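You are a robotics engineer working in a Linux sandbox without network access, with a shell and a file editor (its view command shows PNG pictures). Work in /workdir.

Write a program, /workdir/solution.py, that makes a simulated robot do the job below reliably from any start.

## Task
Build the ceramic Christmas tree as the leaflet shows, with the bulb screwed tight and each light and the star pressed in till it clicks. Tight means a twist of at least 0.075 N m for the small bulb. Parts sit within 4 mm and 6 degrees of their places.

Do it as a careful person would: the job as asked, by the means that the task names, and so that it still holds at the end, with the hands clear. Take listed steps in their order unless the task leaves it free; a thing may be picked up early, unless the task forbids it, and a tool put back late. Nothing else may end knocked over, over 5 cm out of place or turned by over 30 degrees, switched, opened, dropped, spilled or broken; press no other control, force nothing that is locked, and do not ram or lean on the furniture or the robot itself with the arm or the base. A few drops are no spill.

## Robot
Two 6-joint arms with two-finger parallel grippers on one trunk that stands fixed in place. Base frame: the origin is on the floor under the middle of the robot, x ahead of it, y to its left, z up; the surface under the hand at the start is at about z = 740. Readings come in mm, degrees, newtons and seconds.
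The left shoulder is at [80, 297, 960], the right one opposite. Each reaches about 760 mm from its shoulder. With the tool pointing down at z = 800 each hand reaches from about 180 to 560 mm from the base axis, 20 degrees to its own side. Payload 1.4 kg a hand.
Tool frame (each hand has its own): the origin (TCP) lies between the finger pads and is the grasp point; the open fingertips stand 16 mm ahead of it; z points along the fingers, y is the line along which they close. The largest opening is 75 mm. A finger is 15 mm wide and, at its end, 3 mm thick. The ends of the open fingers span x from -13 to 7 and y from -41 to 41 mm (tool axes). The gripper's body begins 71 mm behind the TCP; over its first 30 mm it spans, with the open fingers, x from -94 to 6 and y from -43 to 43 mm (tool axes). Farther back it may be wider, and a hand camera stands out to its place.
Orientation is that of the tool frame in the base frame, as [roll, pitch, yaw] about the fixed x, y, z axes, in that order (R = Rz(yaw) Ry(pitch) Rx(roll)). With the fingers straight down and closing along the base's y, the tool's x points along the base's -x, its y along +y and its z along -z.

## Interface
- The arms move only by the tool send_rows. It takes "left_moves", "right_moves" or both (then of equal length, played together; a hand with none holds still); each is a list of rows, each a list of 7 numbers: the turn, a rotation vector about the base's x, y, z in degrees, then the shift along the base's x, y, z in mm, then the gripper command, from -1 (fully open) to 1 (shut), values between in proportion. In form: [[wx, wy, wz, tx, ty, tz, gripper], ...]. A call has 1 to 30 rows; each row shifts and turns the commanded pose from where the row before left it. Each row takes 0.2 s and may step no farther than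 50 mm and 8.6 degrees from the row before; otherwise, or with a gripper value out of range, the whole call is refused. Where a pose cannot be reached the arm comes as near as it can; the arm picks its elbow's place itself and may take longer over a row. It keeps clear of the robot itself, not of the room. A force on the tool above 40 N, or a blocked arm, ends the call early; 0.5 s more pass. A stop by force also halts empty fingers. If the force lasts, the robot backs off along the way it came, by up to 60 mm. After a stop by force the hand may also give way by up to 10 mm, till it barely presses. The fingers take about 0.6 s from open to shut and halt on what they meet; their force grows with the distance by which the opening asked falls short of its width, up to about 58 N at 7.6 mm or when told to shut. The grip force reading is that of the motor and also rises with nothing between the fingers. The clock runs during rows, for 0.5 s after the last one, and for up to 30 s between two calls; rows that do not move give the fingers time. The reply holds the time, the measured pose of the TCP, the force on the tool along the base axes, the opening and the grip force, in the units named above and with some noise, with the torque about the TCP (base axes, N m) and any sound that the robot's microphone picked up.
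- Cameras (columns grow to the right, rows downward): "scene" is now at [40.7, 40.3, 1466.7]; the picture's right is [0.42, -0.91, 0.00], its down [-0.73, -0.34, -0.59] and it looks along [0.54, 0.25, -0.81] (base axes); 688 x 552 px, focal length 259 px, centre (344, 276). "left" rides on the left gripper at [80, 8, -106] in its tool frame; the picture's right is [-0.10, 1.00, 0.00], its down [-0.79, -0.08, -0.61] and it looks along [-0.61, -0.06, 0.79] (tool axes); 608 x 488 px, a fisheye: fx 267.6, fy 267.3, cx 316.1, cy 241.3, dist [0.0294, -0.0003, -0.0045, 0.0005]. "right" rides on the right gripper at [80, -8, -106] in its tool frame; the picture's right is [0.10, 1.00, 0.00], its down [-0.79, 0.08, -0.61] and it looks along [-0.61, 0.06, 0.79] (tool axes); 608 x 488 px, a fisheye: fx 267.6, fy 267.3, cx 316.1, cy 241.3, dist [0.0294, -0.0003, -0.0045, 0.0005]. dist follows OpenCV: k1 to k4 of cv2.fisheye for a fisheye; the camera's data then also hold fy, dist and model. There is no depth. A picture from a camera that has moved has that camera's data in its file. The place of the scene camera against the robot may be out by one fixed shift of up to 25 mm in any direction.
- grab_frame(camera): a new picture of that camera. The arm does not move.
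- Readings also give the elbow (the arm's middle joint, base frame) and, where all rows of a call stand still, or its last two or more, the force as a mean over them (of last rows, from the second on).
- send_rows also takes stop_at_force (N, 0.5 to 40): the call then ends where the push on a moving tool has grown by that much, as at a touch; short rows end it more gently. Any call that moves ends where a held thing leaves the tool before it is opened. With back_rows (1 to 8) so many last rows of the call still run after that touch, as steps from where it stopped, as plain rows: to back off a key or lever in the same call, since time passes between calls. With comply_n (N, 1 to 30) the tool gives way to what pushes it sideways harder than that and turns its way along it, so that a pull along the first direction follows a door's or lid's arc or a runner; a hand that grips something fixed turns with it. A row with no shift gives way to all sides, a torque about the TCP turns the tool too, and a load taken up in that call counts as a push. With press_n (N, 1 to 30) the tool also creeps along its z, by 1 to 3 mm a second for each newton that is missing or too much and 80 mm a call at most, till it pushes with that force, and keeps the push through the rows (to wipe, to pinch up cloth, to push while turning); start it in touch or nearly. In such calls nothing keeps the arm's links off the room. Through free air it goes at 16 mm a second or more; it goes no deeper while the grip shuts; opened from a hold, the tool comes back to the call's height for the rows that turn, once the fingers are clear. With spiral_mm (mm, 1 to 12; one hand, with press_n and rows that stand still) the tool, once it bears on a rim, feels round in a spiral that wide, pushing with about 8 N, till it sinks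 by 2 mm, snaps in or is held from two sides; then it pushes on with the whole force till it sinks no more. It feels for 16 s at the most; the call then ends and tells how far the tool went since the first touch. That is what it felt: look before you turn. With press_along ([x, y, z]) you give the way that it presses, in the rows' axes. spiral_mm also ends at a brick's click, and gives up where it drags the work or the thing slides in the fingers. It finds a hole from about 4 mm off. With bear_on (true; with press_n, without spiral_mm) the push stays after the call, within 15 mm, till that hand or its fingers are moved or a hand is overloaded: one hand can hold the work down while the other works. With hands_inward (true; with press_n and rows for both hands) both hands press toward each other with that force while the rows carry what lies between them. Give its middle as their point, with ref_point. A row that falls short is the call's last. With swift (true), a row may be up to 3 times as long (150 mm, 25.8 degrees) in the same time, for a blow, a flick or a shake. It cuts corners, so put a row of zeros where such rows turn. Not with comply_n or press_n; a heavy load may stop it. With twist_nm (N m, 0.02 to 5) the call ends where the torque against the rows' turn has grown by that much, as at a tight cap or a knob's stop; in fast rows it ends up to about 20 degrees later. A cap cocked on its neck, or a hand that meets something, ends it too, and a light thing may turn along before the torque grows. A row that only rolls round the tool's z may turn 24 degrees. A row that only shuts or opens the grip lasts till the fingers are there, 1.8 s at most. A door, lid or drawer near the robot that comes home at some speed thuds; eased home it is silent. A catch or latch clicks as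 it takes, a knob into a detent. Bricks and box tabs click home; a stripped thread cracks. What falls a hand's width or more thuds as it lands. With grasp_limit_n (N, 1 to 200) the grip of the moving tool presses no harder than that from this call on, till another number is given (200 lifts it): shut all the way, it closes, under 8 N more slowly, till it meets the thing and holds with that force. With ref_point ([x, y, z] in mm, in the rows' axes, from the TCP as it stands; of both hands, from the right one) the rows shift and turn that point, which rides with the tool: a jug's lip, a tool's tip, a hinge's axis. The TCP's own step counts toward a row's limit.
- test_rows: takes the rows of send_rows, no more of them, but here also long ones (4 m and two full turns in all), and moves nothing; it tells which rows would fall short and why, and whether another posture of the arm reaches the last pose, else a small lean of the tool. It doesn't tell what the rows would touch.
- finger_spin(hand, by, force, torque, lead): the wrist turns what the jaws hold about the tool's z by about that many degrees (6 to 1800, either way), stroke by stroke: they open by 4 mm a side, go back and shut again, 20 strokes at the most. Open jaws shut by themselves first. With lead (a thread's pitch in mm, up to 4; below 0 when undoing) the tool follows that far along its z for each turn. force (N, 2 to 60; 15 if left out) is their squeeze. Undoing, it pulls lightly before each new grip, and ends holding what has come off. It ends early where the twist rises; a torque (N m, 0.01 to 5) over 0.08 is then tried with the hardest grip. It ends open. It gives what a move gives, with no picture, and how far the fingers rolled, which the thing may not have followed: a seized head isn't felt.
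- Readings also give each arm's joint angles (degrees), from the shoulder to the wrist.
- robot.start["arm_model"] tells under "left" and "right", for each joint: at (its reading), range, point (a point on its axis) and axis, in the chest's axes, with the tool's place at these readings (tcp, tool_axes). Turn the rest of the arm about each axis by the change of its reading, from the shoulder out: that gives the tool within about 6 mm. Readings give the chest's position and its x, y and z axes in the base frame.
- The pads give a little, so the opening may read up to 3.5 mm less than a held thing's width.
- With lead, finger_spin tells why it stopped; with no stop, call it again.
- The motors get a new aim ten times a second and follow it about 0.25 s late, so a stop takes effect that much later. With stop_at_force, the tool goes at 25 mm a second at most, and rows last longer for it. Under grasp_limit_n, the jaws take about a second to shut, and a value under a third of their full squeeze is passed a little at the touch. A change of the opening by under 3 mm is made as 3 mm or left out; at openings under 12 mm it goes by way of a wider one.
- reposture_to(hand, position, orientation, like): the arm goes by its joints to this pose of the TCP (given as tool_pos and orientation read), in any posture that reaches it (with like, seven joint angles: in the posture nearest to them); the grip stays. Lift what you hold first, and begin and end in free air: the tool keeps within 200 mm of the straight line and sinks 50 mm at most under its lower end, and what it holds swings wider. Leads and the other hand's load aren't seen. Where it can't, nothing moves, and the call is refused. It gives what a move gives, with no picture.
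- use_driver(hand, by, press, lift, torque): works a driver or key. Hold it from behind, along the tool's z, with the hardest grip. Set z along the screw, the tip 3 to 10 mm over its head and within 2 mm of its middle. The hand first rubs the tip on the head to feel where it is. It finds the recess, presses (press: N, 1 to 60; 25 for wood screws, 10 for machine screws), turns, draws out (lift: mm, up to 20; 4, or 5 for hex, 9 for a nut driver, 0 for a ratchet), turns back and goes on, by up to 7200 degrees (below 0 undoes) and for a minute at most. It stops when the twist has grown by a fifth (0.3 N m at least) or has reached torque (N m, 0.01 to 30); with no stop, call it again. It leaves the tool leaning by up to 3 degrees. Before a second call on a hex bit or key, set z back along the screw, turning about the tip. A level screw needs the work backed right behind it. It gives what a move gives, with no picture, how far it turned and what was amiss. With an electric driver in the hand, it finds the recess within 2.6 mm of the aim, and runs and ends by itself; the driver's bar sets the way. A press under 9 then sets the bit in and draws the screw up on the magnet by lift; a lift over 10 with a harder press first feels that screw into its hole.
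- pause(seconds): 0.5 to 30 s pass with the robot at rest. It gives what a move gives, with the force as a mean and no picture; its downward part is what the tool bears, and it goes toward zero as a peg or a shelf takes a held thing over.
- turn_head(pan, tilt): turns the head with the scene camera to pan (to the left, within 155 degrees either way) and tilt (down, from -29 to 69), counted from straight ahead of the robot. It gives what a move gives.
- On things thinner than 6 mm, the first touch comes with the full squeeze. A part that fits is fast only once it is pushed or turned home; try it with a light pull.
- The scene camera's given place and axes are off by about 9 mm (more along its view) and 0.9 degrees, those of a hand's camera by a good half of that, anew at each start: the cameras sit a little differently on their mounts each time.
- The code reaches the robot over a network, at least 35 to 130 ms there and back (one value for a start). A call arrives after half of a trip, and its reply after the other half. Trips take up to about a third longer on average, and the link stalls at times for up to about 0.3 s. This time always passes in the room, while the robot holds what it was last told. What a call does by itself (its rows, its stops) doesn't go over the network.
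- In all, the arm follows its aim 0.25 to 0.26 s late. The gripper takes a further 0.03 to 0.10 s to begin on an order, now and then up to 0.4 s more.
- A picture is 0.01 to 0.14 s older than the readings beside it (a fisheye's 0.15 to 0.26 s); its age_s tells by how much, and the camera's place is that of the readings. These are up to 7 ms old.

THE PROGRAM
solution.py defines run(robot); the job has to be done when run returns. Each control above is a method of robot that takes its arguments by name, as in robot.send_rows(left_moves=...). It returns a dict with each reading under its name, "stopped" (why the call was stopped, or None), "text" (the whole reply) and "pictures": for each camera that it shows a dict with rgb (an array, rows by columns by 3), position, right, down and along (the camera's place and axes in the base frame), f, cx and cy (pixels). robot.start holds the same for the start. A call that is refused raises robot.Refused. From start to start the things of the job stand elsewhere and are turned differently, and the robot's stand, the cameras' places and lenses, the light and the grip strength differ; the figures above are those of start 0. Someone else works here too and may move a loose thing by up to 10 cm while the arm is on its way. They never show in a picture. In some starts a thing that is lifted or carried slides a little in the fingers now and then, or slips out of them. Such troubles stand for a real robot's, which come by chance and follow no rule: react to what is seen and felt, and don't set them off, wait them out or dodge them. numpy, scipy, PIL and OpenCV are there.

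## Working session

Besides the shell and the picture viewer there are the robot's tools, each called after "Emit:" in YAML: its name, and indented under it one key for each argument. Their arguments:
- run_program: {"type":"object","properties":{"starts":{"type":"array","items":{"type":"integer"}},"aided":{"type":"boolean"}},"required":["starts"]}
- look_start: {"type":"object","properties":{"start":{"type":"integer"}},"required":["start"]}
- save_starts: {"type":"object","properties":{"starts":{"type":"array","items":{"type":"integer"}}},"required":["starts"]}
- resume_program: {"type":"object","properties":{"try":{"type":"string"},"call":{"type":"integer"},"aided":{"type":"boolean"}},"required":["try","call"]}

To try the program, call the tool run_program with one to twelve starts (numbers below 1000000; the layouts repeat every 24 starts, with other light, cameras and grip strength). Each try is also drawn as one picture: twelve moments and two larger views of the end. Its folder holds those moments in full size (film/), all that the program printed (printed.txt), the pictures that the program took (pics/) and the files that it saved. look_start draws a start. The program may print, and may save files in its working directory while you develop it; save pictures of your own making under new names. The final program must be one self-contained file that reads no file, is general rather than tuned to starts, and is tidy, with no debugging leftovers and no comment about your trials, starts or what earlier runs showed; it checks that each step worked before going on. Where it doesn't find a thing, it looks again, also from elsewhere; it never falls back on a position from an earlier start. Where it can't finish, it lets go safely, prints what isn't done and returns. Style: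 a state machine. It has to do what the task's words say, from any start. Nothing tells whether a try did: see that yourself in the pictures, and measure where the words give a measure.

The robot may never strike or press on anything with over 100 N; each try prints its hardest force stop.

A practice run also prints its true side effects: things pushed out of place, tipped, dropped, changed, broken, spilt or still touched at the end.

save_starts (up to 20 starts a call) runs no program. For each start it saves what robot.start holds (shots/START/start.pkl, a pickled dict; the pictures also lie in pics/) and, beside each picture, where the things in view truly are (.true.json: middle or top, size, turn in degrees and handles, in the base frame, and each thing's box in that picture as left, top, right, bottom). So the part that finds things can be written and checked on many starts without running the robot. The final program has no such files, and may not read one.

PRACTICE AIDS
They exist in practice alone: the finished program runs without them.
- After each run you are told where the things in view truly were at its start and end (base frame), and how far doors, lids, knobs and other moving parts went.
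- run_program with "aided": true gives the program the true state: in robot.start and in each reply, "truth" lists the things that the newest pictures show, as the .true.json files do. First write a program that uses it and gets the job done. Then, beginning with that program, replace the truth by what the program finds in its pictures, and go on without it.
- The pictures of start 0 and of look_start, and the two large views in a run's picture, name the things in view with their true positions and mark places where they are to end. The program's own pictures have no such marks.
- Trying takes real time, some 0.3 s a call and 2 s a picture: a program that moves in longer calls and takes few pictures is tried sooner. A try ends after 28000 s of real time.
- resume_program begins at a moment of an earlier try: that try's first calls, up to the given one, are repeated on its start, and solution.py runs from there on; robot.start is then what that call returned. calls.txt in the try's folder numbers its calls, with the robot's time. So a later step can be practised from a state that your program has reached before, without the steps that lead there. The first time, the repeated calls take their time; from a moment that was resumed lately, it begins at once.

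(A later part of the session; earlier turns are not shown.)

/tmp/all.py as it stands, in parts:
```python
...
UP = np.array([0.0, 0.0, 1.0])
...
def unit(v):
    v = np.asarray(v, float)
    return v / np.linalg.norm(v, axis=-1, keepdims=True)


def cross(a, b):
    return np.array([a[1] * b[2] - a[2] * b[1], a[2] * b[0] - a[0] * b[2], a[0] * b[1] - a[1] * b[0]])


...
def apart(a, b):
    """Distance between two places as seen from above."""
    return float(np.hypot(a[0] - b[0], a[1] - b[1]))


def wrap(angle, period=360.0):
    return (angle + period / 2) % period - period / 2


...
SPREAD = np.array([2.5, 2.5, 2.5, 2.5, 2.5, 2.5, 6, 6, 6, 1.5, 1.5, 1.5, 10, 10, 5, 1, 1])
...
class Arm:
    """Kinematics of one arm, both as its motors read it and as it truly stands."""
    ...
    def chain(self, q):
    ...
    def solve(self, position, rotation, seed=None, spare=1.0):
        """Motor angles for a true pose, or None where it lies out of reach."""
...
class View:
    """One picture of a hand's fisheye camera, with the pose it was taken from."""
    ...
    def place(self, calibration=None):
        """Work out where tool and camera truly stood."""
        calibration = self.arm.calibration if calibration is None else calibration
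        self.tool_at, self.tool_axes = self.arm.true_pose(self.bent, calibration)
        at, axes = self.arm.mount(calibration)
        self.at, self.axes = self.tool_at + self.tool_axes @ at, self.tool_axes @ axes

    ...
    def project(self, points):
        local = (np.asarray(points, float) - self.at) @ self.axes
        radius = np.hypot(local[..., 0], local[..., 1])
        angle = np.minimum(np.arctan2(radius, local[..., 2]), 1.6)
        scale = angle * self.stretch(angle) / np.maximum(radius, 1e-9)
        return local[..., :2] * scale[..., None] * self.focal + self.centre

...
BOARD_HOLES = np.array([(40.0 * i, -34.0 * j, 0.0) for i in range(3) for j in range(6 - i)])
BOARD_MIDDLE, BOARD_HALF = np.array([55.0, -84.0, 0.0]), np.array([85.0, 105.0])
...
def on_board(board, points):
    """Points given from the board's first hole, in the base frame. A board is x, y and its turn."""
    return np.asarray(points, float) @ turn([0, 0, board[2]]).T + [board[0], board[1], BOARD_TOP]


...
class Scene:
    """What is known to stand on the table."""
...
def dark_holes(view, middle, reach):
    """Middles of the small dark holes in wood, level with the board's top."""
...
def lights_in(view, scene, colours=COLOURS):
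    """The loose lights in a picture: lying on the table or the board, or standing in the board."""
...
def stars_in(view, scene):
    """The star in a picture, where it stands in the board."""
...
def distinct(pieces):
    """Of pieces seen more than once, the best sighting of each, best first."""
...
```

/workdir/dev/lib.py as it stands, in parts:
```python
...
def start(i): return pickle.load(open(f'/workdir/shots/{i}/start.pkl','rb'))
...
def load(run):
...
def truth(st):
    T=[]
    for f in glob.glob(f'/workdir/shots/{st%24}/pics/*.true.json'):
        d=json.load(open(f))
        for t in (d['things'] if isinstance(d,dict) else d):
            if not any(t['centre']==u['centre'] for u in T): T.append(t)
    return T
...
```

```bash
cd /workdir/dev; cat > t_ba0.py <<'E'
from lib import *
D={}
for run in ('026_start0','027_start2','027_start15','027_start22','027_start1'):
    b,V,S=load(run); B=b.scene.board; sc=Scene(); sc.board=B; st=int(run.split('start')[1]); T=truth(st); obs=[]
    vs=V[:]; sc.star=distinct([s for v in vs[:10] for s in stars_in(v,sc)])[0]
    per=[[l for l in lights_in(v,sc) if l.part>.95 and l.lying and l.foot[2]<750] for v in vs]
    marks=[l for l in distinct([l for p in per for l in p]) if sum(apart(m.middle,l.middle)<14 and m.kind==l.kind for p in per for m in p)>2]
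    for v,p in zip(vs,per):
        h=dark_holes(v,on_board(B,BOARD_MIDDLE),140); d=cdist(h,on_board(B,BOARD_HOLES)); ok=d.min(1)<14
        li=[(k,v.project(m.middle)) for m in p for k,l in enumerate(marks) if apart(m.middle,l.middle)<16 and m.kind==l.kind and abs(wrap(m.yaw-l.yaw))<30]
        obs.append(dict(arm=v.arm.name,bent=v.bent,hn=d.argmin(1)[ok],hp=v.project(h[ok]),ln=[k for k,_ in li],lp=np.array([x for _,x in li]).reshape(-1,2),state=v.e['state'],K=(v.focal,v.centre,v.dist)))
    D[run]=dict(obs=obs,marks=np.array([l.middle for l in marks]),board=B,cal={a.name:a.calibration for a in b.rig.arms},st=st)
pickle.dump(D,open('/tmp/ba.pkl','wb'))
E
python3 t_ba0.py; cat > t_ba.py <<'E'
from lib import *
from scipy.optimize import least_squares as ls
D=pickle.load(open('/tmp/ba.pkl','rb'))
EXT={'none':0,'lens':4,'gain':6,'sag':5,'len':5}
def fit(run,exts,show=False):
    d=D[run]; A={n:Arm(n,start(d['st'])) for n in('left','right')}; M=len(d['marks']); ne=sum(EXT[e] for e in exts); v=View.__new__(View); P=17+ne
    for o in d['obs']:
        a=A[o['arm']]; at,fa,pts,ax=a.chain(o['bent']); cen=np.vstack([(pts[1:5]+pts[2:6])/2,at+fa@[-38,0,-105]]); w=np.array([11.8,8.8,4.4,3.9,6.9])/1000
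        o['tau']=np.array([0]+[ax[i]@cross(UP,w[i-1:]@(cen[i-1:]-pts[i])) for i in range(1,6)]); o['dirs']=np.array([unit(pts[2]-pts[1]),unit(pts[3]-pts[2]),unit(pts[4]-pts[3]),fa[:,2],fa[:,0]])
    def res(x,split=False):
        out=[]; marks=np.c_[x[3:3+2*M].reshape(M,2),d['marks'][:,2]]; C={n:x[3+2*M+k*P:3+2*M+(k+1)*P] for k,n in enumerate(A)}
        for o in d['obs']:
            c=C[o['arm']]; v.arm=A[o['arm']]; v.focal,v.centre,v.dist=o['K']; q=o['bent']; i=17; sh=0
            for e in exts:
                p=c[i:i+EXT[e]]; i+=EXT[e]
                if e=='lens': v.focal=v.focal*(1+.02*p[0]); v.centre=v.centre+5*p[1:3]; v.dist=v.dist+[.02*p[3],0,0,0]
                if e=='gain': q=q+.02*p*(q-v.arm.home)
                if e=='sag': q=q+np.r_[0,p]*[0,.2,.2,1,1,1]*o['tau']
                if e=='len': sh=4*p@o['dirs']
            v.bent=q; v.place(c[:17]); v.at=v.at+sh
            out.append(np.r_[(v.project(on_board(x[:3],BOARD_HOLES[o['hn']]))-o['hp']).ravel(),(v.project(marks[o['ln']])-o['lp']).ravel()])
        if split: return out
        return np.concatenate(out+[np.r_[c[:17]/SPREAD,c[17:]] for c in C.values()])
    x=np.concatenate([d['board'],d['marks'][:,:2].ravel()]+[np.r_[d['cal'][n],np.zeros(ne)] for n in A])
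    for tol in (5,2,1.5,1.5):
        r=res(x); J=np.array([res(x+1e-2*e)-r for e in np.eye(len(x))]).T*100; w=1/(1+(r/tol)**2); w[-2*P:]=1; x=x-np.linalg.solve((J.T*w)@J,(J.T*w)@r)
    R=res(x,True); e={n:np.abs(np.concatenate([r for r,o in zip(R,d['obs']) if o['arm']==n])).mean() for n in A}
    print(run[4:],exts,'L %.2f R %.2f'%(e['left'],e['right']),x[3+2*M+17:3+2*M+P].round(1),x[3+2*M+P+17:].round(1))
    if show: print('   ',*['%s%.1f'%(o['arm'][0],np.abs(r).mean()) for r,o in zip(R,d['obs']) if len(r)])
if __name__=='__main__':
  for run in D:
    for ex in (['none'],['lens'],['gain'],['sag'],['len']): fit(run,ex,ex==['none'])
E
time python3 t_ba.py
```

```text
start0 ['none'] L 0.37 R 0.39 [] []
    l0.4 l0.3 l0.3 l0.2 l0.5 l0.2 l0.4 l0.4 l0.3 l0.8 r0.2 r0.3 r0.2 r0.2 r0.5 r0.8 r0.4 r0.3 r0.2 r0.4 r0.3 r0.5 r0.7 r0.7 l0.2 l0.6 l0.4 l0.6
start0 ['lens'] L 0.37 R 0.38 [ 0.  -0.1 -0.  -0.1] [-0.   0.3  0.1 -0.2]
start0 ['gain'] L 0.33 R 0.35 [ 0.  -0.1 -0.3 -0.5 -0.4 -0. ] [-0.1 -0.2 -0.1 -0.4 -0.1 -0.1]
start0 ['sag'] L 0.37 R 0.36 [ 0.1 -0.  -0.  -0.1  0.6] [-0.  -1.2  0.5 -0.2 -0.1]
start0 ['len'] L 0.33 R 0.38 [-0.6 -0.2 -0.1  0.  -1.1] [-0.1  0.2 -0.4 -1.1  0.4]
start2 ['none'] L 0.42 R 0.35 [] []
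    l0.3 l0.6 l0.4 l0.7 l0.4 l0.6 l0.2 l0.4 l0.3 l0.2 r0.2 r0.8 r0.3 r0.5 r0.6 r0.4 r0.2 r0.4 r0.2 r0.2 r0.3 r0.2 r0.2 r0.8 l0.4 l0.4 l0.9
start2 ['lens'] L 0.41 R 0.33 [ 0.   0.   0.3 -0.1] [ 0.   0.4  0.4 -0.1]
start2 ['gain'] L 0.34 R 0.34 [-0.3  0.2  0.2 -0.1  0.3 -0. ] [ 0.1 -0.1 -0.2 -0.3 -0.  -0. ]
start2 ['sag'] L 0.35 R 0.35 [ 0.1 -1.1  0.5 -0.1  0.1] [ 0.1  0.2 -0.  -0.4  0.4]
start2 ['len'] L 0.35 R 0.35 [ 0.1 -0.  -1.  -0.9  0.7] [-0.   0.  -0.3  0.3 -0.7]
start15 ['none'] L 0.78 R 0.39 [] []
    l0.3 l1.0 l0.9 l0.7 l1.2 l0.6 l0.3 l1.0 l0.4 l1.5 r0.2 r0.4 r0.2 r0.4 r0.6 r1.0 r0.3 r0.1 r0.2 r0.2 r0.5 r0.2 r0.6 r0.6 l0.6 l0.9 l1.0 l0.9
start15 ['lens'] L 0.77 R 0.38 [-0.2 -0.2 -0.3 -0.2] [-0.2  0.3  0.1 -0.1]
start15 ['gain'] L 0.67 R 0.36 [-0.7  0.9  0.8  0.4 -0.3 -0.2] [ 0.1 -0.5 -0.5 -0.5 -0.5  0. ]
start15 ['sag'] L 0.60 R 0.38 [ 0.4 -3.8  0.2 -0.   0.3] [-0.1  1.1 -0.1  0.3  0.3]
start15 ['len'] L 0.76 R 0.39 [ 0.  -0.2 -0.3 -1.  -1.7] [-0.2  0.  -0.2 -0.3  0.4]
start22 ['none'] L 0.63 R 0.57 [] []
    l0.5 l0.5 l0.6 l0.3 l0.4 l1.1 l0.8 l0.3 l1.3 l0.6 r0.5 r1.0 r0.4 r0.8 r0.8 r0.7 r0.7 r4.4 r0.2 r0.2 r0.4 r0.3 r0.6 r0.3 l0.8 l0.5 l0.5 l0.9 l0.6
start22 ['lens'] L 0.62 R 0.56 [ 0.3 -0.1 -0.2 -0.1] [-0.   0.5 -0.6 -0. ]
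start22 ['gain'] L 0.53 R 0.46 [ 0.2 -0.2 -0.5 -0.7 -0.2  0. ] [-0.2 -1.  -0.4 -0.7 -0.4 -0.1]
start22 ['sag'] L 0.56 R 0.52 [ 0.   0.3  0.4 -0.3  0.3] [-0.3  1.1 -0.  -0.4  0.2]
start22 ['len'] L 0.53 R 0.49 [-0.4  0.1 -0.6 -1.   3.2] [-0.8  0.6 -0.3  0.1  0.5]
start1 ['none'] L 0.38 R 0.43 [] []
    l0.4 l0.5 l0.5 l0.1 l0.3 l0.8 l0.3 l0.5 l0.2 l0.2 r0.4 r0.5 r0.3 r0.3 r0.4 r0.7 r0.2 r0.4 r0.5 r0.4 r0.3 r0.2 r1.0 r0.8 l0.5 l0.4 l0.4 l0.4
start1 ['lens'] L 0.37 R 0.41 [ 0.1 -0.4  0.3 -0.1] [ 0.3  0.2  0.6 -0.1]
start1 ['gain'] L 0.33 R 0.38 [-0.1  0.1  0.2 -0.3 -0.2 -0. ] [-0.2 -0.4 -0.2 -0.2  0.2 -0.2]
start1 ['sag'] L 0.36 R 0.39 [-0.1 -1.1  0.4  0.1 -0. ] [ 0.1 -0.5  0.1 -0.9  0.7]
start1 ['len'] L 0.35 R 0.40 [-0.2  0.2 -0.4  0.5 -0.7] [-0.2  0.1 -0.5  0.8 -0.5]
real	0m48.799s
user	0m58.561s
sys	0m0.164s
```

```bash
cd /workdir; ls; ls dev dev/src; wc -l dev/src/*; cat dev/src/00* dev/src/10_geometry.py dev/src/20_arm.py
```

```text
__pycache__
dev
pics
runs
shots
solution.py
start0
dev:
aims.py
build.sh
cal015.pkl
cal6.py
calib1.py
calib2.py
calib3.py
calib4.py
calib5.py
cam.py
d.sh
drawlib.py
ex
exlib.py
kin.py
lib.py
mont.py
src
t1.py
t_ba.py
t_ba0.py
t_find.py
tail.py
truecam.py
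vis.py
x.sh
xhead.py
xlib.py

dev/src:
10_geometry.py
20_arm.py
25_view.py
27_outline.py
28_things.py
30_rig.py
40_calibrate.py
50_find.py
60_builder.py
   74 dev/src/10_geometry.py
  166 dev/src/20_arm.py
   94 dev/src/25_view.py
  104 dev/src/27_outline.py
  162 dev/src/28_things.py
  211 dev/src/30_rig.py
  144 dev/src/40_calibrate.py
  214 dev/src/50_find.py
   45 dev/src/60_builder.py
 1214 total
import heapq
import itertools

import cv2
import numpy as np
from scipy.spatial.distance import cdist
from scipy.spatial.transform import Rotation

# ---------------------------------------------------------------- geometry

UP = np.array([0.0, 0.0, 1.0])
TABLE = 740.0


def turn(vector):
    """Rotation matrix of a rotation vector in degrees."""
    return cv2.Rodrigues(np.radians(np.asarray(vector, float)))[0]


def turn_of(matrix):
    """Rotation vector, in degrees, of a rotation matrix."""
    return Rotation.from_matrix(matrix).as_rotvec(degrees=True)


def unit(v):
    v = np.asarray(v, float)
    return v / np.linalg.norm(v, axis=-1, keepdims=True)


def cross(a, b):
    return np.array([a[1] * b[2] - a[2] * b[1], a[2] * b[0] - a[0] * b[2], a[0] * b[1] - a[1] * b[0]])


def heading(degrees):
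    return np.array([np.cos(np.radians(degrees)), np.sin(np.radians(degrees)), 0.0])


def bearing(v):
    return float(np.degrees(np.arctan2(v[1], v[0])))


def apart(a, b):
    """Distance between two places as seen from above."""
    return float(np.hypot(a[0] - b[0], a[1] - b[1]))


def wrap(angle, period=360.0):
    return (angle + period / 2) % period - period / 2


def either_way(*sizes):
    return [0] + [sign * size for size in sizes for sign in (1, -1)]


def frame_along(axis):
    """Some rotation whose z is the given axis."""
    axis = unit(axis)
    x = unit(cross(np.eye(3)[np.argmin(np.abs(axis))], axis))
    return np.array([x, cross(axis, x), axis]).T


def attitude(yaw, pitch=0.0, roll=0.0):
    """Tool rotation: fingers down, leaned toward the heading yaw by pitch, the camera trailing."""
    return turn([0, 0, yaw]) @ turn([0, -pitch, 0]) @ turn([roll, 0, 0]) @ np.diag([-1.0, 1.0, -1.0])


def least_squares(residual, x, step, rounds=5):
    """Gauss-Newton with forward differences of the given steps."""
    x = np.array(x, float)
    for _ in range(rounds):
        r = residual(x)
        jac = np.array([residual(x + e) - r for e in np.diag(step)]).T
        x = x - step * np.linalg.lstsq(jac, r, rcond=None)[0]
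    return x, residual(x)


# ---------------------------------------------------------------- arms

JOINTS = [0, 1, 3, 4, 5, 6]
DEAD_BAND = np.array([0.05, 0.2, 0.15, 0.45, 0.45, 0.45])  # degrees by which friction holds each joint back
PLAY = np.array([0.07, 0.0, 0.0, 0.03, 0.09, 0.08])  # degrees of backlash behind each motor
STIFFNESS = np.array([6.5, 6.5, 6.5, 0.21, 0.18, 0.18])  # N m a degree between aim and motor
SAG = np.array([0.0, 0.045, 0.0, 0.42, 1.1, 0.0])  # degrees a N m between motor and link, under the arm's weight
YIELD = np.array([0.02, 0.02, 0.02, 0.85, 1.5, 0.0])  # the same under a load on the tool
# Calibration: joint offsets, camera shift and turn on its mount, shift and lean of the arm's foot.
SPREAD = np.array([2.5, 2.5, 2.5, 2.5, 2.5, 2.5, 6, 6, 6, 1.5, 1.5, 1.5, 10, 10, 5, 1, 1])
PAD = np.array([0.0, 0.0, 10.0])


def balls(*chains):
    """Balls as rows of x, y, z and radius, from chains given by their first ball, last ball and count."""
    return np.concatenate([np.linspace(first, last, count) for first, last, count in chains])


FINGER = balls(((5, 1.5, 15, 1.5), (-5, 1.5, 15, 1.5), 3),
               ((5, 1, 7, 1), (5, 1, -70, 1), 9), ((5, 4, 7, 1), (5, 21, -65, 1), 9),
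               ((-11, 1, 8, 1), (-92, 1, -68, 1), 13), ((-11, 3.5, 8, 1), (-92, 12, -68, 1), 13),
               ((-8, 6, -15, 5), (-30, 10, -60, 10), 4), ((-45, 7, -50, 7), (-65, 7, -65, 7), 2))
HAND = balls(((-10, -38, -85, 14), (-10, 38, -85, 14), 5), ((-78, -38, -85, 14), (-78, 38, -85, 14), 5),
             ((-44, 0, -105, 42), (-44, 0, -240, 48), 5), ((-10, 0, -115, 6), (65, 0, -113, 10), 7))


class Arm:
    """Kinematics of one arm, both as its motors read it and as it truly stands."""

    def __init__(self, name, start):
        self.name, self.side = name, 1 if name == "left" else -1
        model, chest = start["arm_model"][name], np.array(start["chest position"], float)
        self.home = np.array(model["at"], float)[JOINTS]
        self.limits = np.array(model["range"], float)[JOINTS]
        self.points = np.array(model["point"], float)[JOINTS] + chest
        self.axes = unit(np.array(model["axis"], float)[JOINTS])
        self.tcp = np.array(model["tcp"], float) + chest
        self.tool = Rotation.from_matrix(np.array(model["tool_axes"]).T).as_matrix()
        self.foot = self.points[0]
        self.calibration, self.gains = np.zeros(17), None
        self.q, self.drift, self.grip = self.home.copy(), np.zeros(6), -1.0
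        self.lag = {1: DEAD_BAND.copy(), -1: -DEAD_BAND}
        self.read(start)
        self.aim = self.q.copy()
        self.let_go()
        position, rotation = self.forward(self.q)
        picture = start["pictures"][name]
        self.lens_at = rotation.T @ (np.array(picture["position"]) - position)
        self.lens_axes = rotation.T @ picture_axes(picture)

    def chain(self, q):
        rotation, shift, points, axes = np.eye(3), np.zeros(3), [], []
        for point, axis, angle in zip(self.points, self.axes, q - self.home):
            points.append(rotation @ point + shift)
            axes.append(rotation @ axis)
            step = turn(axis * angle)
            shift = shift + rotation @ (point - step @ point)
            rotation = rotation @ step
        return rotation @ self.tcp + shift, rotation @ self.tool, np.array(points), np.array(axes)

    def forward(self, q):
        return self.chain(q)[:2]

    def inverse(self, position, rotation, q):
        """Joint angles near q for a pose as read, and what is left of the error."""
        q, weight, left = np.array(q, float), np.array([1, 1, 1, 4, 4, 4.0]), []
        for _ in range(30):
            at, facing, points, axes = self.chain(q)
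            miss = cv2.Rodrigues(rotation @ facing.T)[0][:, 0]
            error = np.r_[position - at, np.degrees(miss)] * weight
            left.append(np.linalg.norm(error))
            if left[-1] < 0.01 or (len(left) > 8 and left[-1] > 0.9 * left[-4]):
                break
            jac = np.vstack([np.radians(np.cross(axes, at - points).T), axes.T]) * weight[:, None]
            step = np.linalg.solve(jac.T @ jac + 0.01 * np.eye(6), jac.T @ error)
            q = np.clip(q + step * min(1, 25 / np.abs(step).max()), *self.limits.T)
        return q, left[-1]

    def read(self, reply):
        """Take new readings, and from their change the side on which each joint's play lies."""
        self.force = np.array(reply[self.name + "_ft_force"], float)
        self.gap = float(reply[self.name + "_finger_gap"])
        rotation = Rotation.from_euler("xyz", reply[self.name + "_orientation"], degrees=True).as_matrix()
        rough = np.array(reply[self.name + "_joint angles"], float)[JOINTS]
        q = self.inverse(np.array(reply[self.name + "_tool_pos"], float), rotation, rough)[0]
        self.drift = np.clip(self.drift + np.where(np.abs(q - self.q) > 0.08, q - self.q, 0) / 0.12, -1, 1)
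        self.q = q

    def torques(self, q, force, point=PAD):
        """What each joint has to give for a point of the tool to exert a force."""
        at, facing, points, axes = self.chain(q)
        return np.cross(axes, at + facing @ point - points) @ force / 1000

    def bend(self, q, drift):
        """How far the links lie from the motors under their weight and that of the load, and by their play."""
        at, facing, points, axes = self.chain(q)
        centres = np.vstack([(points[1:5] + points[2:6]) / 2, at + facing @ [-38, 0, -105], at + facing @ PAD])
        weights = np.array([11.8, 8.8, 4.4, 3.9, 6.9, self.weight]) / 1000
        torque = np.zeros(6)
        for i in (1, 3, 4):
            torque[i] = axes[i] @ cross(UP, weights[i - 1:] @ (centres[i - 1:] - points[i]))
        return SAG * torque - PLAY * drift

    def true_pose(self, bent, calibration):
        position, rotation = self.forward(bent + calibration[:6])
        lean = turn([calibration[15], calibration[16], 0])
        return self.foot + lean @ (position - self.foot) + calibration[12:15], lean @ rotation

    def pose(self, q=None):
        """True pose of the tool, now or at the given motor angles."""
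        drift = self.drift if q is None else 0.0
        q = self.q if q is None else q
        return self.true_pose(q + self.bend(q, drift), self.calibration)

    def where(self, point):
        """True place of a point of the tool."""
        position, rotation = self.pose()
        return position + rotation @ point

    def mount(self, calibration=None):
        """True place and axes of the camera in the tool frame."""
        c = self.calibration if calibration is None else calibration
        return self.lens_at + c[6:9], turn(c[9:12]) @ self.lens_axes

    def solve(self, position, rotation, seed=None, spare=1.0):
        """Motor angles for a true pose, or None where it lies out of reach."""
        c = self.calibration
        lean = turn([c[15], c[16], 0]).T
        position = self.foot + lean @ (np.asarray(position, float) - c[12:15] - self.foot)
        bent, error = self.inverse(position, lean @ rotation, self.home if seed is None else seed)
        q = bent - c[:6]
        if error > 0.3 or np.any(q < self.limits[:, 0] + spare) or np.any(q > self.limits[:, 1] - spare):
            return None
        return q - self.bend(q, 0.0)

    def hand(self, position, rotation, gap):
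        """Balls that cover the hand at a pose."""
        finger = FINGER + [0, gap / 2, 0, 0]
        return placed(np.vstack([finger, finger * [1, -1, 1, 1], HAND, [*self.lens_at, 14]]), position, rotation)

    def body(self, q, gap=None):
        """Balls that cover the forearm, the hand and its load."""
        points = self.chain(q)[2] + self.calibration[12:15]
        forearm = balls(((*points[2], 50), (*points[3], 45), 6))
        pose = self.pose(q)
        return np.vstack([self.hand(*pose, self.gap if gap is None else gap), forearm, placed(self.bulk, *pose)])

    def take_up(self, thing, weight=0.0):
        """Note that the hand holds a thing, and how that lies in it."""
        position, rotation = self.pose()
        self.held, self.weight = thing, weight
        self.held_at, self.held_axes = rotation.T @ (thing.foot - position), rotation.T @ thing.axes
        self.bulk = placed(thing.bulk(), self.held_at, self.held_axes)

    def let_go(self):
        self.held, self.weight, self.bulk = None, 0.0, np.zeros((0, 4))


def placed(rows, position, rotation):
    return np.c_[rows[:, :3] @ rotation.T + position, rows[:, 3]]


def picture_axes(picture):
    return Rotation.from_matrix(np.array([picture["right"], picture["down"], picture["along"]]).T).as_matrix()cat: 'dev/src/00*': No such file or directory
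```

```bash
cd /workdir; cat dev/src/25_view.py dev/src/27_outline.py dev/src/28_things.py
```

```text
# ---------------------------------------------------------------- pictures

class View:
    """One picture of a hand's fisheye camera, with the pose it was taken from."""

    def __init__(self, picture, arm):
        self.arm, self.rgb = arm, np.asarray(picture["rgb"], np.float32)
        self.focal = np.array([picture["f"], picture["fy"]], float)
        self.centre = np.array([picture["cx"], picture["cy"]], float)
        self.dist = np.array(picture["dist"], float)
        q = arm.inverse(arm.forward(arm.q)[0], picture_axes(picture) @ arm.lens_axes.T, arm.q)[0]
        self.bent = q + arm.bend(q, arm.drift)
        self.place()
        if arm.gains is None:
            arm.gains = white_balance(self)
        self.rgb = self.rgb * arm.gains

    def place(self, calibration=None):
        """Work out where tool and camera truly stood."""
        calibration = self.arm.calibration if calibration is None else calibration
        self.tool_at, self.tool_axes = self.arm.true_pose(self.bent, calibration)
        at, axes = self.arm.mount(calibration)
        self.at, self.axes = self.tool_at + self.tool_axes @ at, self.tool_axes @ axes

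    def stretch(self, angle):
        k, square = self.dist, angle * angle
        return 1 + square * (k[0] + square * (k[1] + square * (k[2] + square * k[3])))

    def project(self, points):
        local = (np.asarray(points, float) - self.at) @ self.axes
        radius = np.hypot(local[..., 0], local[..., 1])
        angle = np.minimum(np.arctan2(radius, local[..., 2]), 1.6)
        scale = angle * self.stretch(angle) / np.maximum(radius, 1e-9)
        return local[..., :2] * scale[..., None] * self.focal + self.centre

    def rays(self, pixels):
        flat = (np.asarray(pixels, float) - self.centre) / self.focal
        radius = np.linalg.norm(flat, axis=-1)
        angle = radius
        for _ in range(5):
            angle = radius / self.stretch(angle)
        scale = np.sin(angle) / np.maximum(radius, 1e-9)
        return np.concatenate([flat * scale[..., None], np.cos(angle)[..., None]], -1) @ self.axes.T

    def on_level(self, pixels, z):
        rays = self.rays(pixels)
        return self.at + rays * ((z - self.at[2]) / np.minimum(rays[..., 2], -1e-3))[..., None]

    def sample(self, points):
        """Colours seen at an array (rows by columns) of points."""
        pixels = self.project(points).astype(np.float32)
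        return cv2.remap(self.rgb, pixels[..., 0], pixels[..., 1], cv2.INTER_LINEAR)

    def plan(self, middle, reach, step):
        """The level through middle as seen from above, and the point under each of its pixels."""
        span = np.arange(-reach, reach + step / 2, step)
        points = np.stack([*np.meshgrid(span, span, indexing="ij"), np.zeros((len(span),) * 2)], -1) + middle
        return self.sample(points), points


def white_balance(view):
    """Gains that make the table a neutral grey."""
    patch = view.plan(np.array([480.0, 130.0, TABLE]), 180, 5)[0].reshape(-1, 3)
    level = patch.mean(1)
    grey = patch[(level > 90) & (level < 245) & (np.ptp(patch, axis=1) < 0.3 * level)]
    white = np.median(grey, 0) if len(grey) > 100 else np.ones(3)
    return (white.mean() / white).astype(np.float32)


def disc(radius, step, inner=0.0, sector=None):
    """Averaging kernel over a disc, a ring or a sixth of a ring."""
    half = int(np.ceil(radius / step))
    x, y = np.mgrid[-half:half + 1, -half:half + 1] * step
    r = np.hypot(x, y)
    weight = np.clip((radius - r) / step + 0.5, 0, 1) * np.clip((r - inner) / step + 0.5 + (inner == 0), 0, 1)
    if sector is not None:
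        weight = weight * (np.abs(wrap(np.degrees(np.arctan2(y, x)) - 60 * sector)) <= 30)
    return (weight / weight.sum()).astype(np.float32)


def peaks(score, points, least, apart):
    """Places of a map's local maxima, to a fraction of a pixel, strongest first."""
    top = (score >= cv2.dilate(score, np.ones((apart, apart), np.uint8))) & (score > least)
    top[:1], top[-1:], top[:, :1], top[:, -1:] = False, False, False, False
    found = []
    for i, j in sorted(zip(*np.nonzero(top)), key=lambda ij: -score[ij]):
        place = points[i, j].copy()
        for a, b in ((1, 0), (0, 1)):
            low, mid, high = score[i - a, j - b], score[i, j], score[i + a, j + b]
            place += (points[i + a, j + b] - points[i, j]) * 0.5 * (high - low) / max(2 * mid - low - high, 1e-6)
        found.append(place)
    return np.array(found).reshape(-1, 3)


# ---------------------------------------------------------------- outlines

def lathe(*profiles):
    """A round shape as convex pieces, each from a list of (distance along z, radius)."""
    angles = np.arange(32) * np.pi / 16
    return [np.array([(r * np.cos(a), r * np.sin(a), s) for s, r in profile for a in angles]) for profile in profiles]


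def star_point(angle):
    """One of the star's five points as a convex piece. The star's plane is that of x and z."""
    corners = [(0, 0), (angle - 36, 9.2), (angle, 20.5), (angle + 36, 9.2)]
    return np.array([(r * heading(a)[1], y, 36 + r * heading(a)[0]) for a, r in corners for y in (-3.5, 3.5)])


PEG = [(0, 2.0), (0.7, 2.45), (12, 2.45)]
LIGHT_BODY = [(11.5, 5.6), (14, 5.85), (23, 5.85), (26, 5.45), (29, 4.85), (32, 4.15), (35, 3.05), (38, 1.7), (40, 0.5)]
BULB_CAP = [(0, 4.6), (1, 5.5), (11, 5.5)]
BULB_GLASS = [(11, 7.0), (16, 9.2), (22, 10.7), (28, 11), (34, 10.4), (40, 8.6), (46, 6), (50, 3.8), (51, 2)]
STAR_NECK = [(11.5, 5.3), (28, 3.4)]
SOCKET = lathe([(-12.6, 7.3), (0, 7.3)])
SOCKET_HOLE = lathe([(-0.6, 2.9)])


def tint(rgb, colour):
    """How much of a colour each pixel holds."""
    red, green, blue = np.moveaxis(rgb, -1, 0)
    if colour == "red":
        return np.maximum(red - np.maximum(green, blue), 0)
    if colour == "yellow":
        return np.maximum(np.minimum(red, green) - blue - 0.9 * np.abs(red - green), 0)
    if colour == "gold":
        return np.maximum(np.minimum(red, green) - blue, 0)
    if colour == "blue":
        return np.maximum(blue - np.maximum(red, green), 0)
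    if colour == "green":
        return np.maximum(green - np.maximum(red, blue), 0)
    if colour == "cream":
        return np.minimum(blue + 3 * (red - blue), 3 * blue - red)
    return rgb.min(-1) * (1 if colour == "white" else -1)


def outline(view, shape, origin, axes=np.eye(3)):
    """Points on the outline of a shape in a picture, and the outward direction at each of them."""
    pieces = []
    for piece in shape:
        points = origin + piece @ axes.T
        hull = points[cv2.convexHull(view.project(points).astype(np.float32), returnPoints=False)[:, 0]]
        pieces.append((hull, view.project(hull)))
    samples, normals = [], []
    for hull, pixels in pieces:
        sides = np.roll(pixels, -1, 0) - pixels
        lengths = np.hypot(*sides.T) + 1e-9
        ends = np.cumsum(lengths)
        along = np.linspace(0, ends[-1], int(np.clip(ends[-1] / 1.5, 12, 90)), endpoint=False)
        k = np.searchsorted(ends, along)
        points = hull[k] + (np.roll(hull, -1, 0) - hull)[k] * (1 - (ends[k] - along) / lengths[k])[:, None]
        free = [all(cv2.pointPolygonTest(other.astype(np.float32), tuple(map(float, pixel)), True) < -0.3
                    for _, other in pieces if other is not pixels) for pixel in view.project(points)]
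        samples.append(points[free])
        normals.append((sides[k, ::-1] * [1, -1] / lengths[k, None])[free])
    return np.concatenate(samples), np.concatenate(normals)


def fit_edges(view, colour, points, normals, moves, rounds=4):
    """Shift an outline onto the edges of a colour by a blend of moves, each given at its full size.

    Returns the share of each move, the mean strength of the edges and the part of the outline that has one.
    """
    pixels = view.project(points)
    flows = [(view.project(points + move) - view.project(points - move)) / 2 for move in moves]
    flows = np.array([*flows, normals])
    spans = np.linalg.norm(flows, axis=2).max(1)
    size = np.array(view.rgb.shape[1::-1])
    low = np.clip(pixels.min(0) - 1.5 * spans.sum() - 8, 0, size - 8).astype(int)
    high = np.clip(pixels.max(0) + 1.5 * spans.sum() + 8, low + 8, size).astype(int)
    image = tint(view.rgb[low[1]:high[1], low[0]:high[0]], colour)
    best, size = np.zeros(len(flows)), np.ones(len(flows))
    for _ in range(rounds):
        counts = np.clip(np.ceil(size * spans / 1.3), 2, (12, 12, 5)[len(moves) - 1]).astype(int)
        counts[-1] = 1
        smooth = cv2.GaussianBlur(image, (0, 0), np.clip(0.7 * (size * spans / counts).max(), 0.7, 3))
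        axes = [np.linspace(-s, s, 2 * n + 1) for s, n in zip(size, counts)]
        grid = best + np.stack(np.meshgrid(*axes), -1).reshape(-1, len(flows))
        at = (pixels - low + np.tensordot(grid, flows, 1)).astype(np.float32)
        slope = -sum(cv2.remap(cv2.Scharr(smooth, -1, 1 - k, k, scale=1 / 32), at[..., 0], at[..., 1],
                               cv2.INTER_CUBIC) * normals[:, k] for k in range(2))
        score = (slope / np.sqrt(np.abs(slope) + 3)).mean(1)
        best, size, edges = grid[score.argmax()], 0.8 * size / np.maximum(counts, 2), slope[score.argmax()]
    return best[:-1], score.max(), (edges > 2.0).mean()


def sight(view, colour, shape, origin, reach, axes=np.eye(3)):
    """Find a shape within reach of origin, across the line of sight. Returns its place and the edges' part."""
    across = frame_along(origin - view.at)[:, :2].T * reach
    shares, _, part = fit_edges(view, colour, *outline(view, shape, origin, axes), across)
    return origin + shares @ across, part


def crossing(first, a, second, b):
    """Where the bearings of two sighted places cross, at the height that the first view gives."""
    u, v = a - first.at, b - second.at
    return first.at + u * np.linalg.solve(np.array([u[:2], -v[:2]]).T, (second.at - first.at)[:2])[0]


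# ---------------------------------------------------------------- things

BOARD_TOP = 758.4
BOARD_HOLES = np.array([(40.0 * i, -34.0 * j, 0.0) for i in range(3) for j in range(6 - i)])
BOARD_MIDDLE, BOARD_HALF = np.array([55.0, -84.0, 0.0]), np.array([85.0, 105.0])
STAR_HOLE = np.array([120.0, -34.0, 0.0])
PEG_LENGTH, MOUTH = 11.5, 24.5
COLOURS = ("red", "yellow", "blue")


def on_board(board, points):
    """Points given from the board's first hole, in the base frame. A board is x, y and its turn."""
    return np.asarray(points, float) @ turn([0, 0, board[2]]).T + [board[0], board[1], BOARD_TOP]


def level_at(board, place, inset=0.0):
    """Height of what a thing lies on at a place: the board or the table."""
    local = (place - on_board(board, BOARD_MIDDLE)) @ turn([0, 0, board[2]])
    return BOARD_TOP if np.all(np.abs(local[:2]) < BOARD_HALF - inset) else TABLE


class Piece:
    """A light, the bulb or the star: the end of its peg or cap, and its axes, z toward its tip."""

    def __init__(self, kind, foot, axes):
        self.kind, self.foot, self.axes = kind, np.array(foot, float), axes
        self.score = self.part = self.quality = 0.0
        self.shape, self.end, self.length, self.radius, self.waist, self.droop = FORMS.get(kind, FORMS["light"])
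        self.colour = {"bulb": "cream", "star": "yellow"}.get(kind, kind)

    @classmethod
    def laid(cls, kind, middle, yaw, level):
        """A piece that lies on a level with its tip toward yaw."""
        piece = cls(kind, middle, np.eye(3))
        piece.axes = turn([0, 0, yaw]) @ turn([0, 90 + piece.droop, 0])
        piece.foot = np.r_[middle[:2], level + piece.radius] - piece.waist * piece.axes[:, 2]
        return piece

    @property
    def middle(self):
        return self.foot + self.waist * self.axes[:, 2]

    @property
    def lying(self):
        return bool(self.axes[2, 2] < 0.5)

    @property
    def yaw(self):
        return bearing(self.axes[:, 2 if self.lying else 0])

    def bulk(self):
        """Balls that cover it, in its own axes."""
        if self.kind == "star":
            return balls(((0, 0, 3, 3), (0, 0, 52, 5), 7), ((-16, 0, 41, 5), (16, 0, 41, 5), 5),
                         ((-10, 0, 23, 5), (10, 0, 23, 5), 2))
        return balls(((0, 0, 2, self.radius / 2), (0, 0, self.waist - 5, self.radius), 4),
                     ((0, 0, self.waist, self.radius), (0, 0, self.length - 3, self.radius / 2), 5))


# Shape, shape of the lower end, length, radius, where the fingers take it, and how far its tip hangs when it lies.
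FORMS = {"light": (lathe(PEG, LIGHT_BODY), lathe(PEG, LIGHT_BODY[:3]), 40.0, 5.85, 19.5, 0.0),
         "bulb": (lathe(BULB_GLASS), lathe(BULB_CAP), 51.0, 11.0, 26.0, 4.0),
         "star": (lathe(STAR_NECK) + [star_point(72 * k) for k in range(5)], lathe(PEG, STAR_NECK),
                  56.5, 3.5, 33.0, 0.0)}


class Tier:
    """The base or a tier of the tree: the middle of its foot and its axes, x toward its first socket."""

    def __init__(self, kind, colour, count, ring, height, collar, shoulder, seat, weight):
        self.kind, self.colour, self.count, self.ring = kind, colour, count, ring
        self.height, self.collar, self.shoulder, self.seat, self.weight = height, collar, shoulder, seat, weight
        self.foot, self.axes, self.stacked, self.filled = None, np.eye(3), False, []

    @property
    def yaw(self):
        return bearing(self.axes[:, 0])

    @property
    def neck(self):
        """Where the fingers take it."""
        return self.foot + UP * (self.height - (5 if self.collar > 10 else 9))

    def mouths(self):
        """Mouths of the sockets, in its own axes."""
        return np.array([self.ring * heading(360 * k / self.count) + MOUTH * UP for k in range(self.count)])

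    def fittings(self):
        """Balls that cover the sockets and the lights in them, in its own axes."""
        rows = [[*(mouth + rise * UP), radius] for k, mouth in enumerate(self.mouths())
                for rise, radius in [(-6, 9)] + [(4, 6), (12, 6), (19, 5), (25, 3.5)] * (k in self.filled)]
        return np.array(rows).reshape(-1, 4)

    def bulk(self):
        rim = [[*((self.ring - 18) * heading(a) + 12 * UP), 12] for a in range(0, 360, 20)]
        return np.vstack([rim, [0, 0, 15, 15], self.fittings()])

    def distance(self, points):
        """About how far points lie from its body and collar."""
        r, z = np.hypot(*(points - self.foot)[:, :2].T), points[:, 2] - self.foot[2]
        wide, narrow, low, high = self.ring - 6, self.shoulder, 24, self.height - (13 if self.collar > 10 else 22)
        slope = ((r - wide) * (high - low) + (z - low) * (wide - narrow)) / np.hypot(high - low, wide - narrow)
        body = np.maximum(np.maximum(r - wide, z - high), slope)
        return np.maximum(np.minimum(body, np.maximum(r - self.collar, z - self.height)), -z)


class Scene:
    """What is known to stand on the table."""

    def __init__(self):
        self.board, self.leaflet, self.pieces, self.surveyed = None, None, [], False
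        self.base = Tier("base", None, 0, 78.0, 47.0, 27.0, 52.0, TABLE, 10.0)
        self.tiers = [Tier("large tier", "red", 6, 89.0, 72.0, 25.0, 39.0, 775.0, 4.3),
                      Tier("middle tier", "yellow", 5, 67.0, 66.0, 17.0, 31.0, 833.0, 2.5),
                      Tier("small tier", "blue", 4, 46.5, 82.0, 8.0, 14.0, 885.0, 1.5)]
        self.bulb = self.star = None

    def obstacles(self, *without):
        things = [t for t in [self.base, *self.tiers, *self.pieces, self.bulb, self.star]
                  if t is not None and t.foot is not None and t not in without]
        boxes = [TRUNK] + [self.leaflet] * (self.leaflet is not None)
        if not self.surveyed:
            return Obstacles(things, boxes + [UNSEEN])
        return Obstacles(things, boxes + [(on_board(self.board, BOARD_MIDDLE), self.board[2], BOARD_HALF)])


# Boxes that stand on the floor: the middle of the top, the turn and half the sides.
TRUNK = (np.array([0.0, 0.0, 925.0]), 0.0, np.array([135.0, 350.0]))
UNSEEN = (np.array([500.0, 200.0, 825.0]), 0.0, np.array([400.0, 700.0]))


class Obstacles:
    """Things to keep clear of."""

    def __init__(self, things, boxes, extra=np.zeros((0, 4))):
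        self.things, self.boxes, self.extra = things, boxes, extra
        self.tiers = [t for t in things if isinstance(t, Tier)]
        self.balls = np.vstack([extra] + [placed(t.fittings() if t in self.tiers else t.bulk(), t.foot, t.axes)
                                          for t in things])

    def plus(self, extra):
        return Obstacles(self.things, self.boxes, np.vstack([self.extra, extra]))

    def room(self, body):
        """The least distance between the given balls and anything else."""
        points = body[:, :3]
        distance = points[:, 2] - TABLE
        for top, yaw, half in self.boxes:
            local = (points - top) @ turn([0, 0, yaw])
            beyond = np.c_[np.abs(local[:, :2]) - half, local[:, 2]]
            outside = np.linalg.norm(np.maximum(beyond, 0), axis=1)
            distance = np.minimum(distance, outside + np.minimum(beyond.max(1), 0))
        for tier in self.tiers:
            distance = np.minimum(distance, tier.distance(points))
        return min((distance - body[:, 3]).min(), between(body, self.balls))


def between(first, second):
    """The least distance between two sets of balls."""
    return (cdist(first[:, :3], second[:, :3]) - first[:, 3:] - second[:, 3]).min(initial=1000.0)
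```

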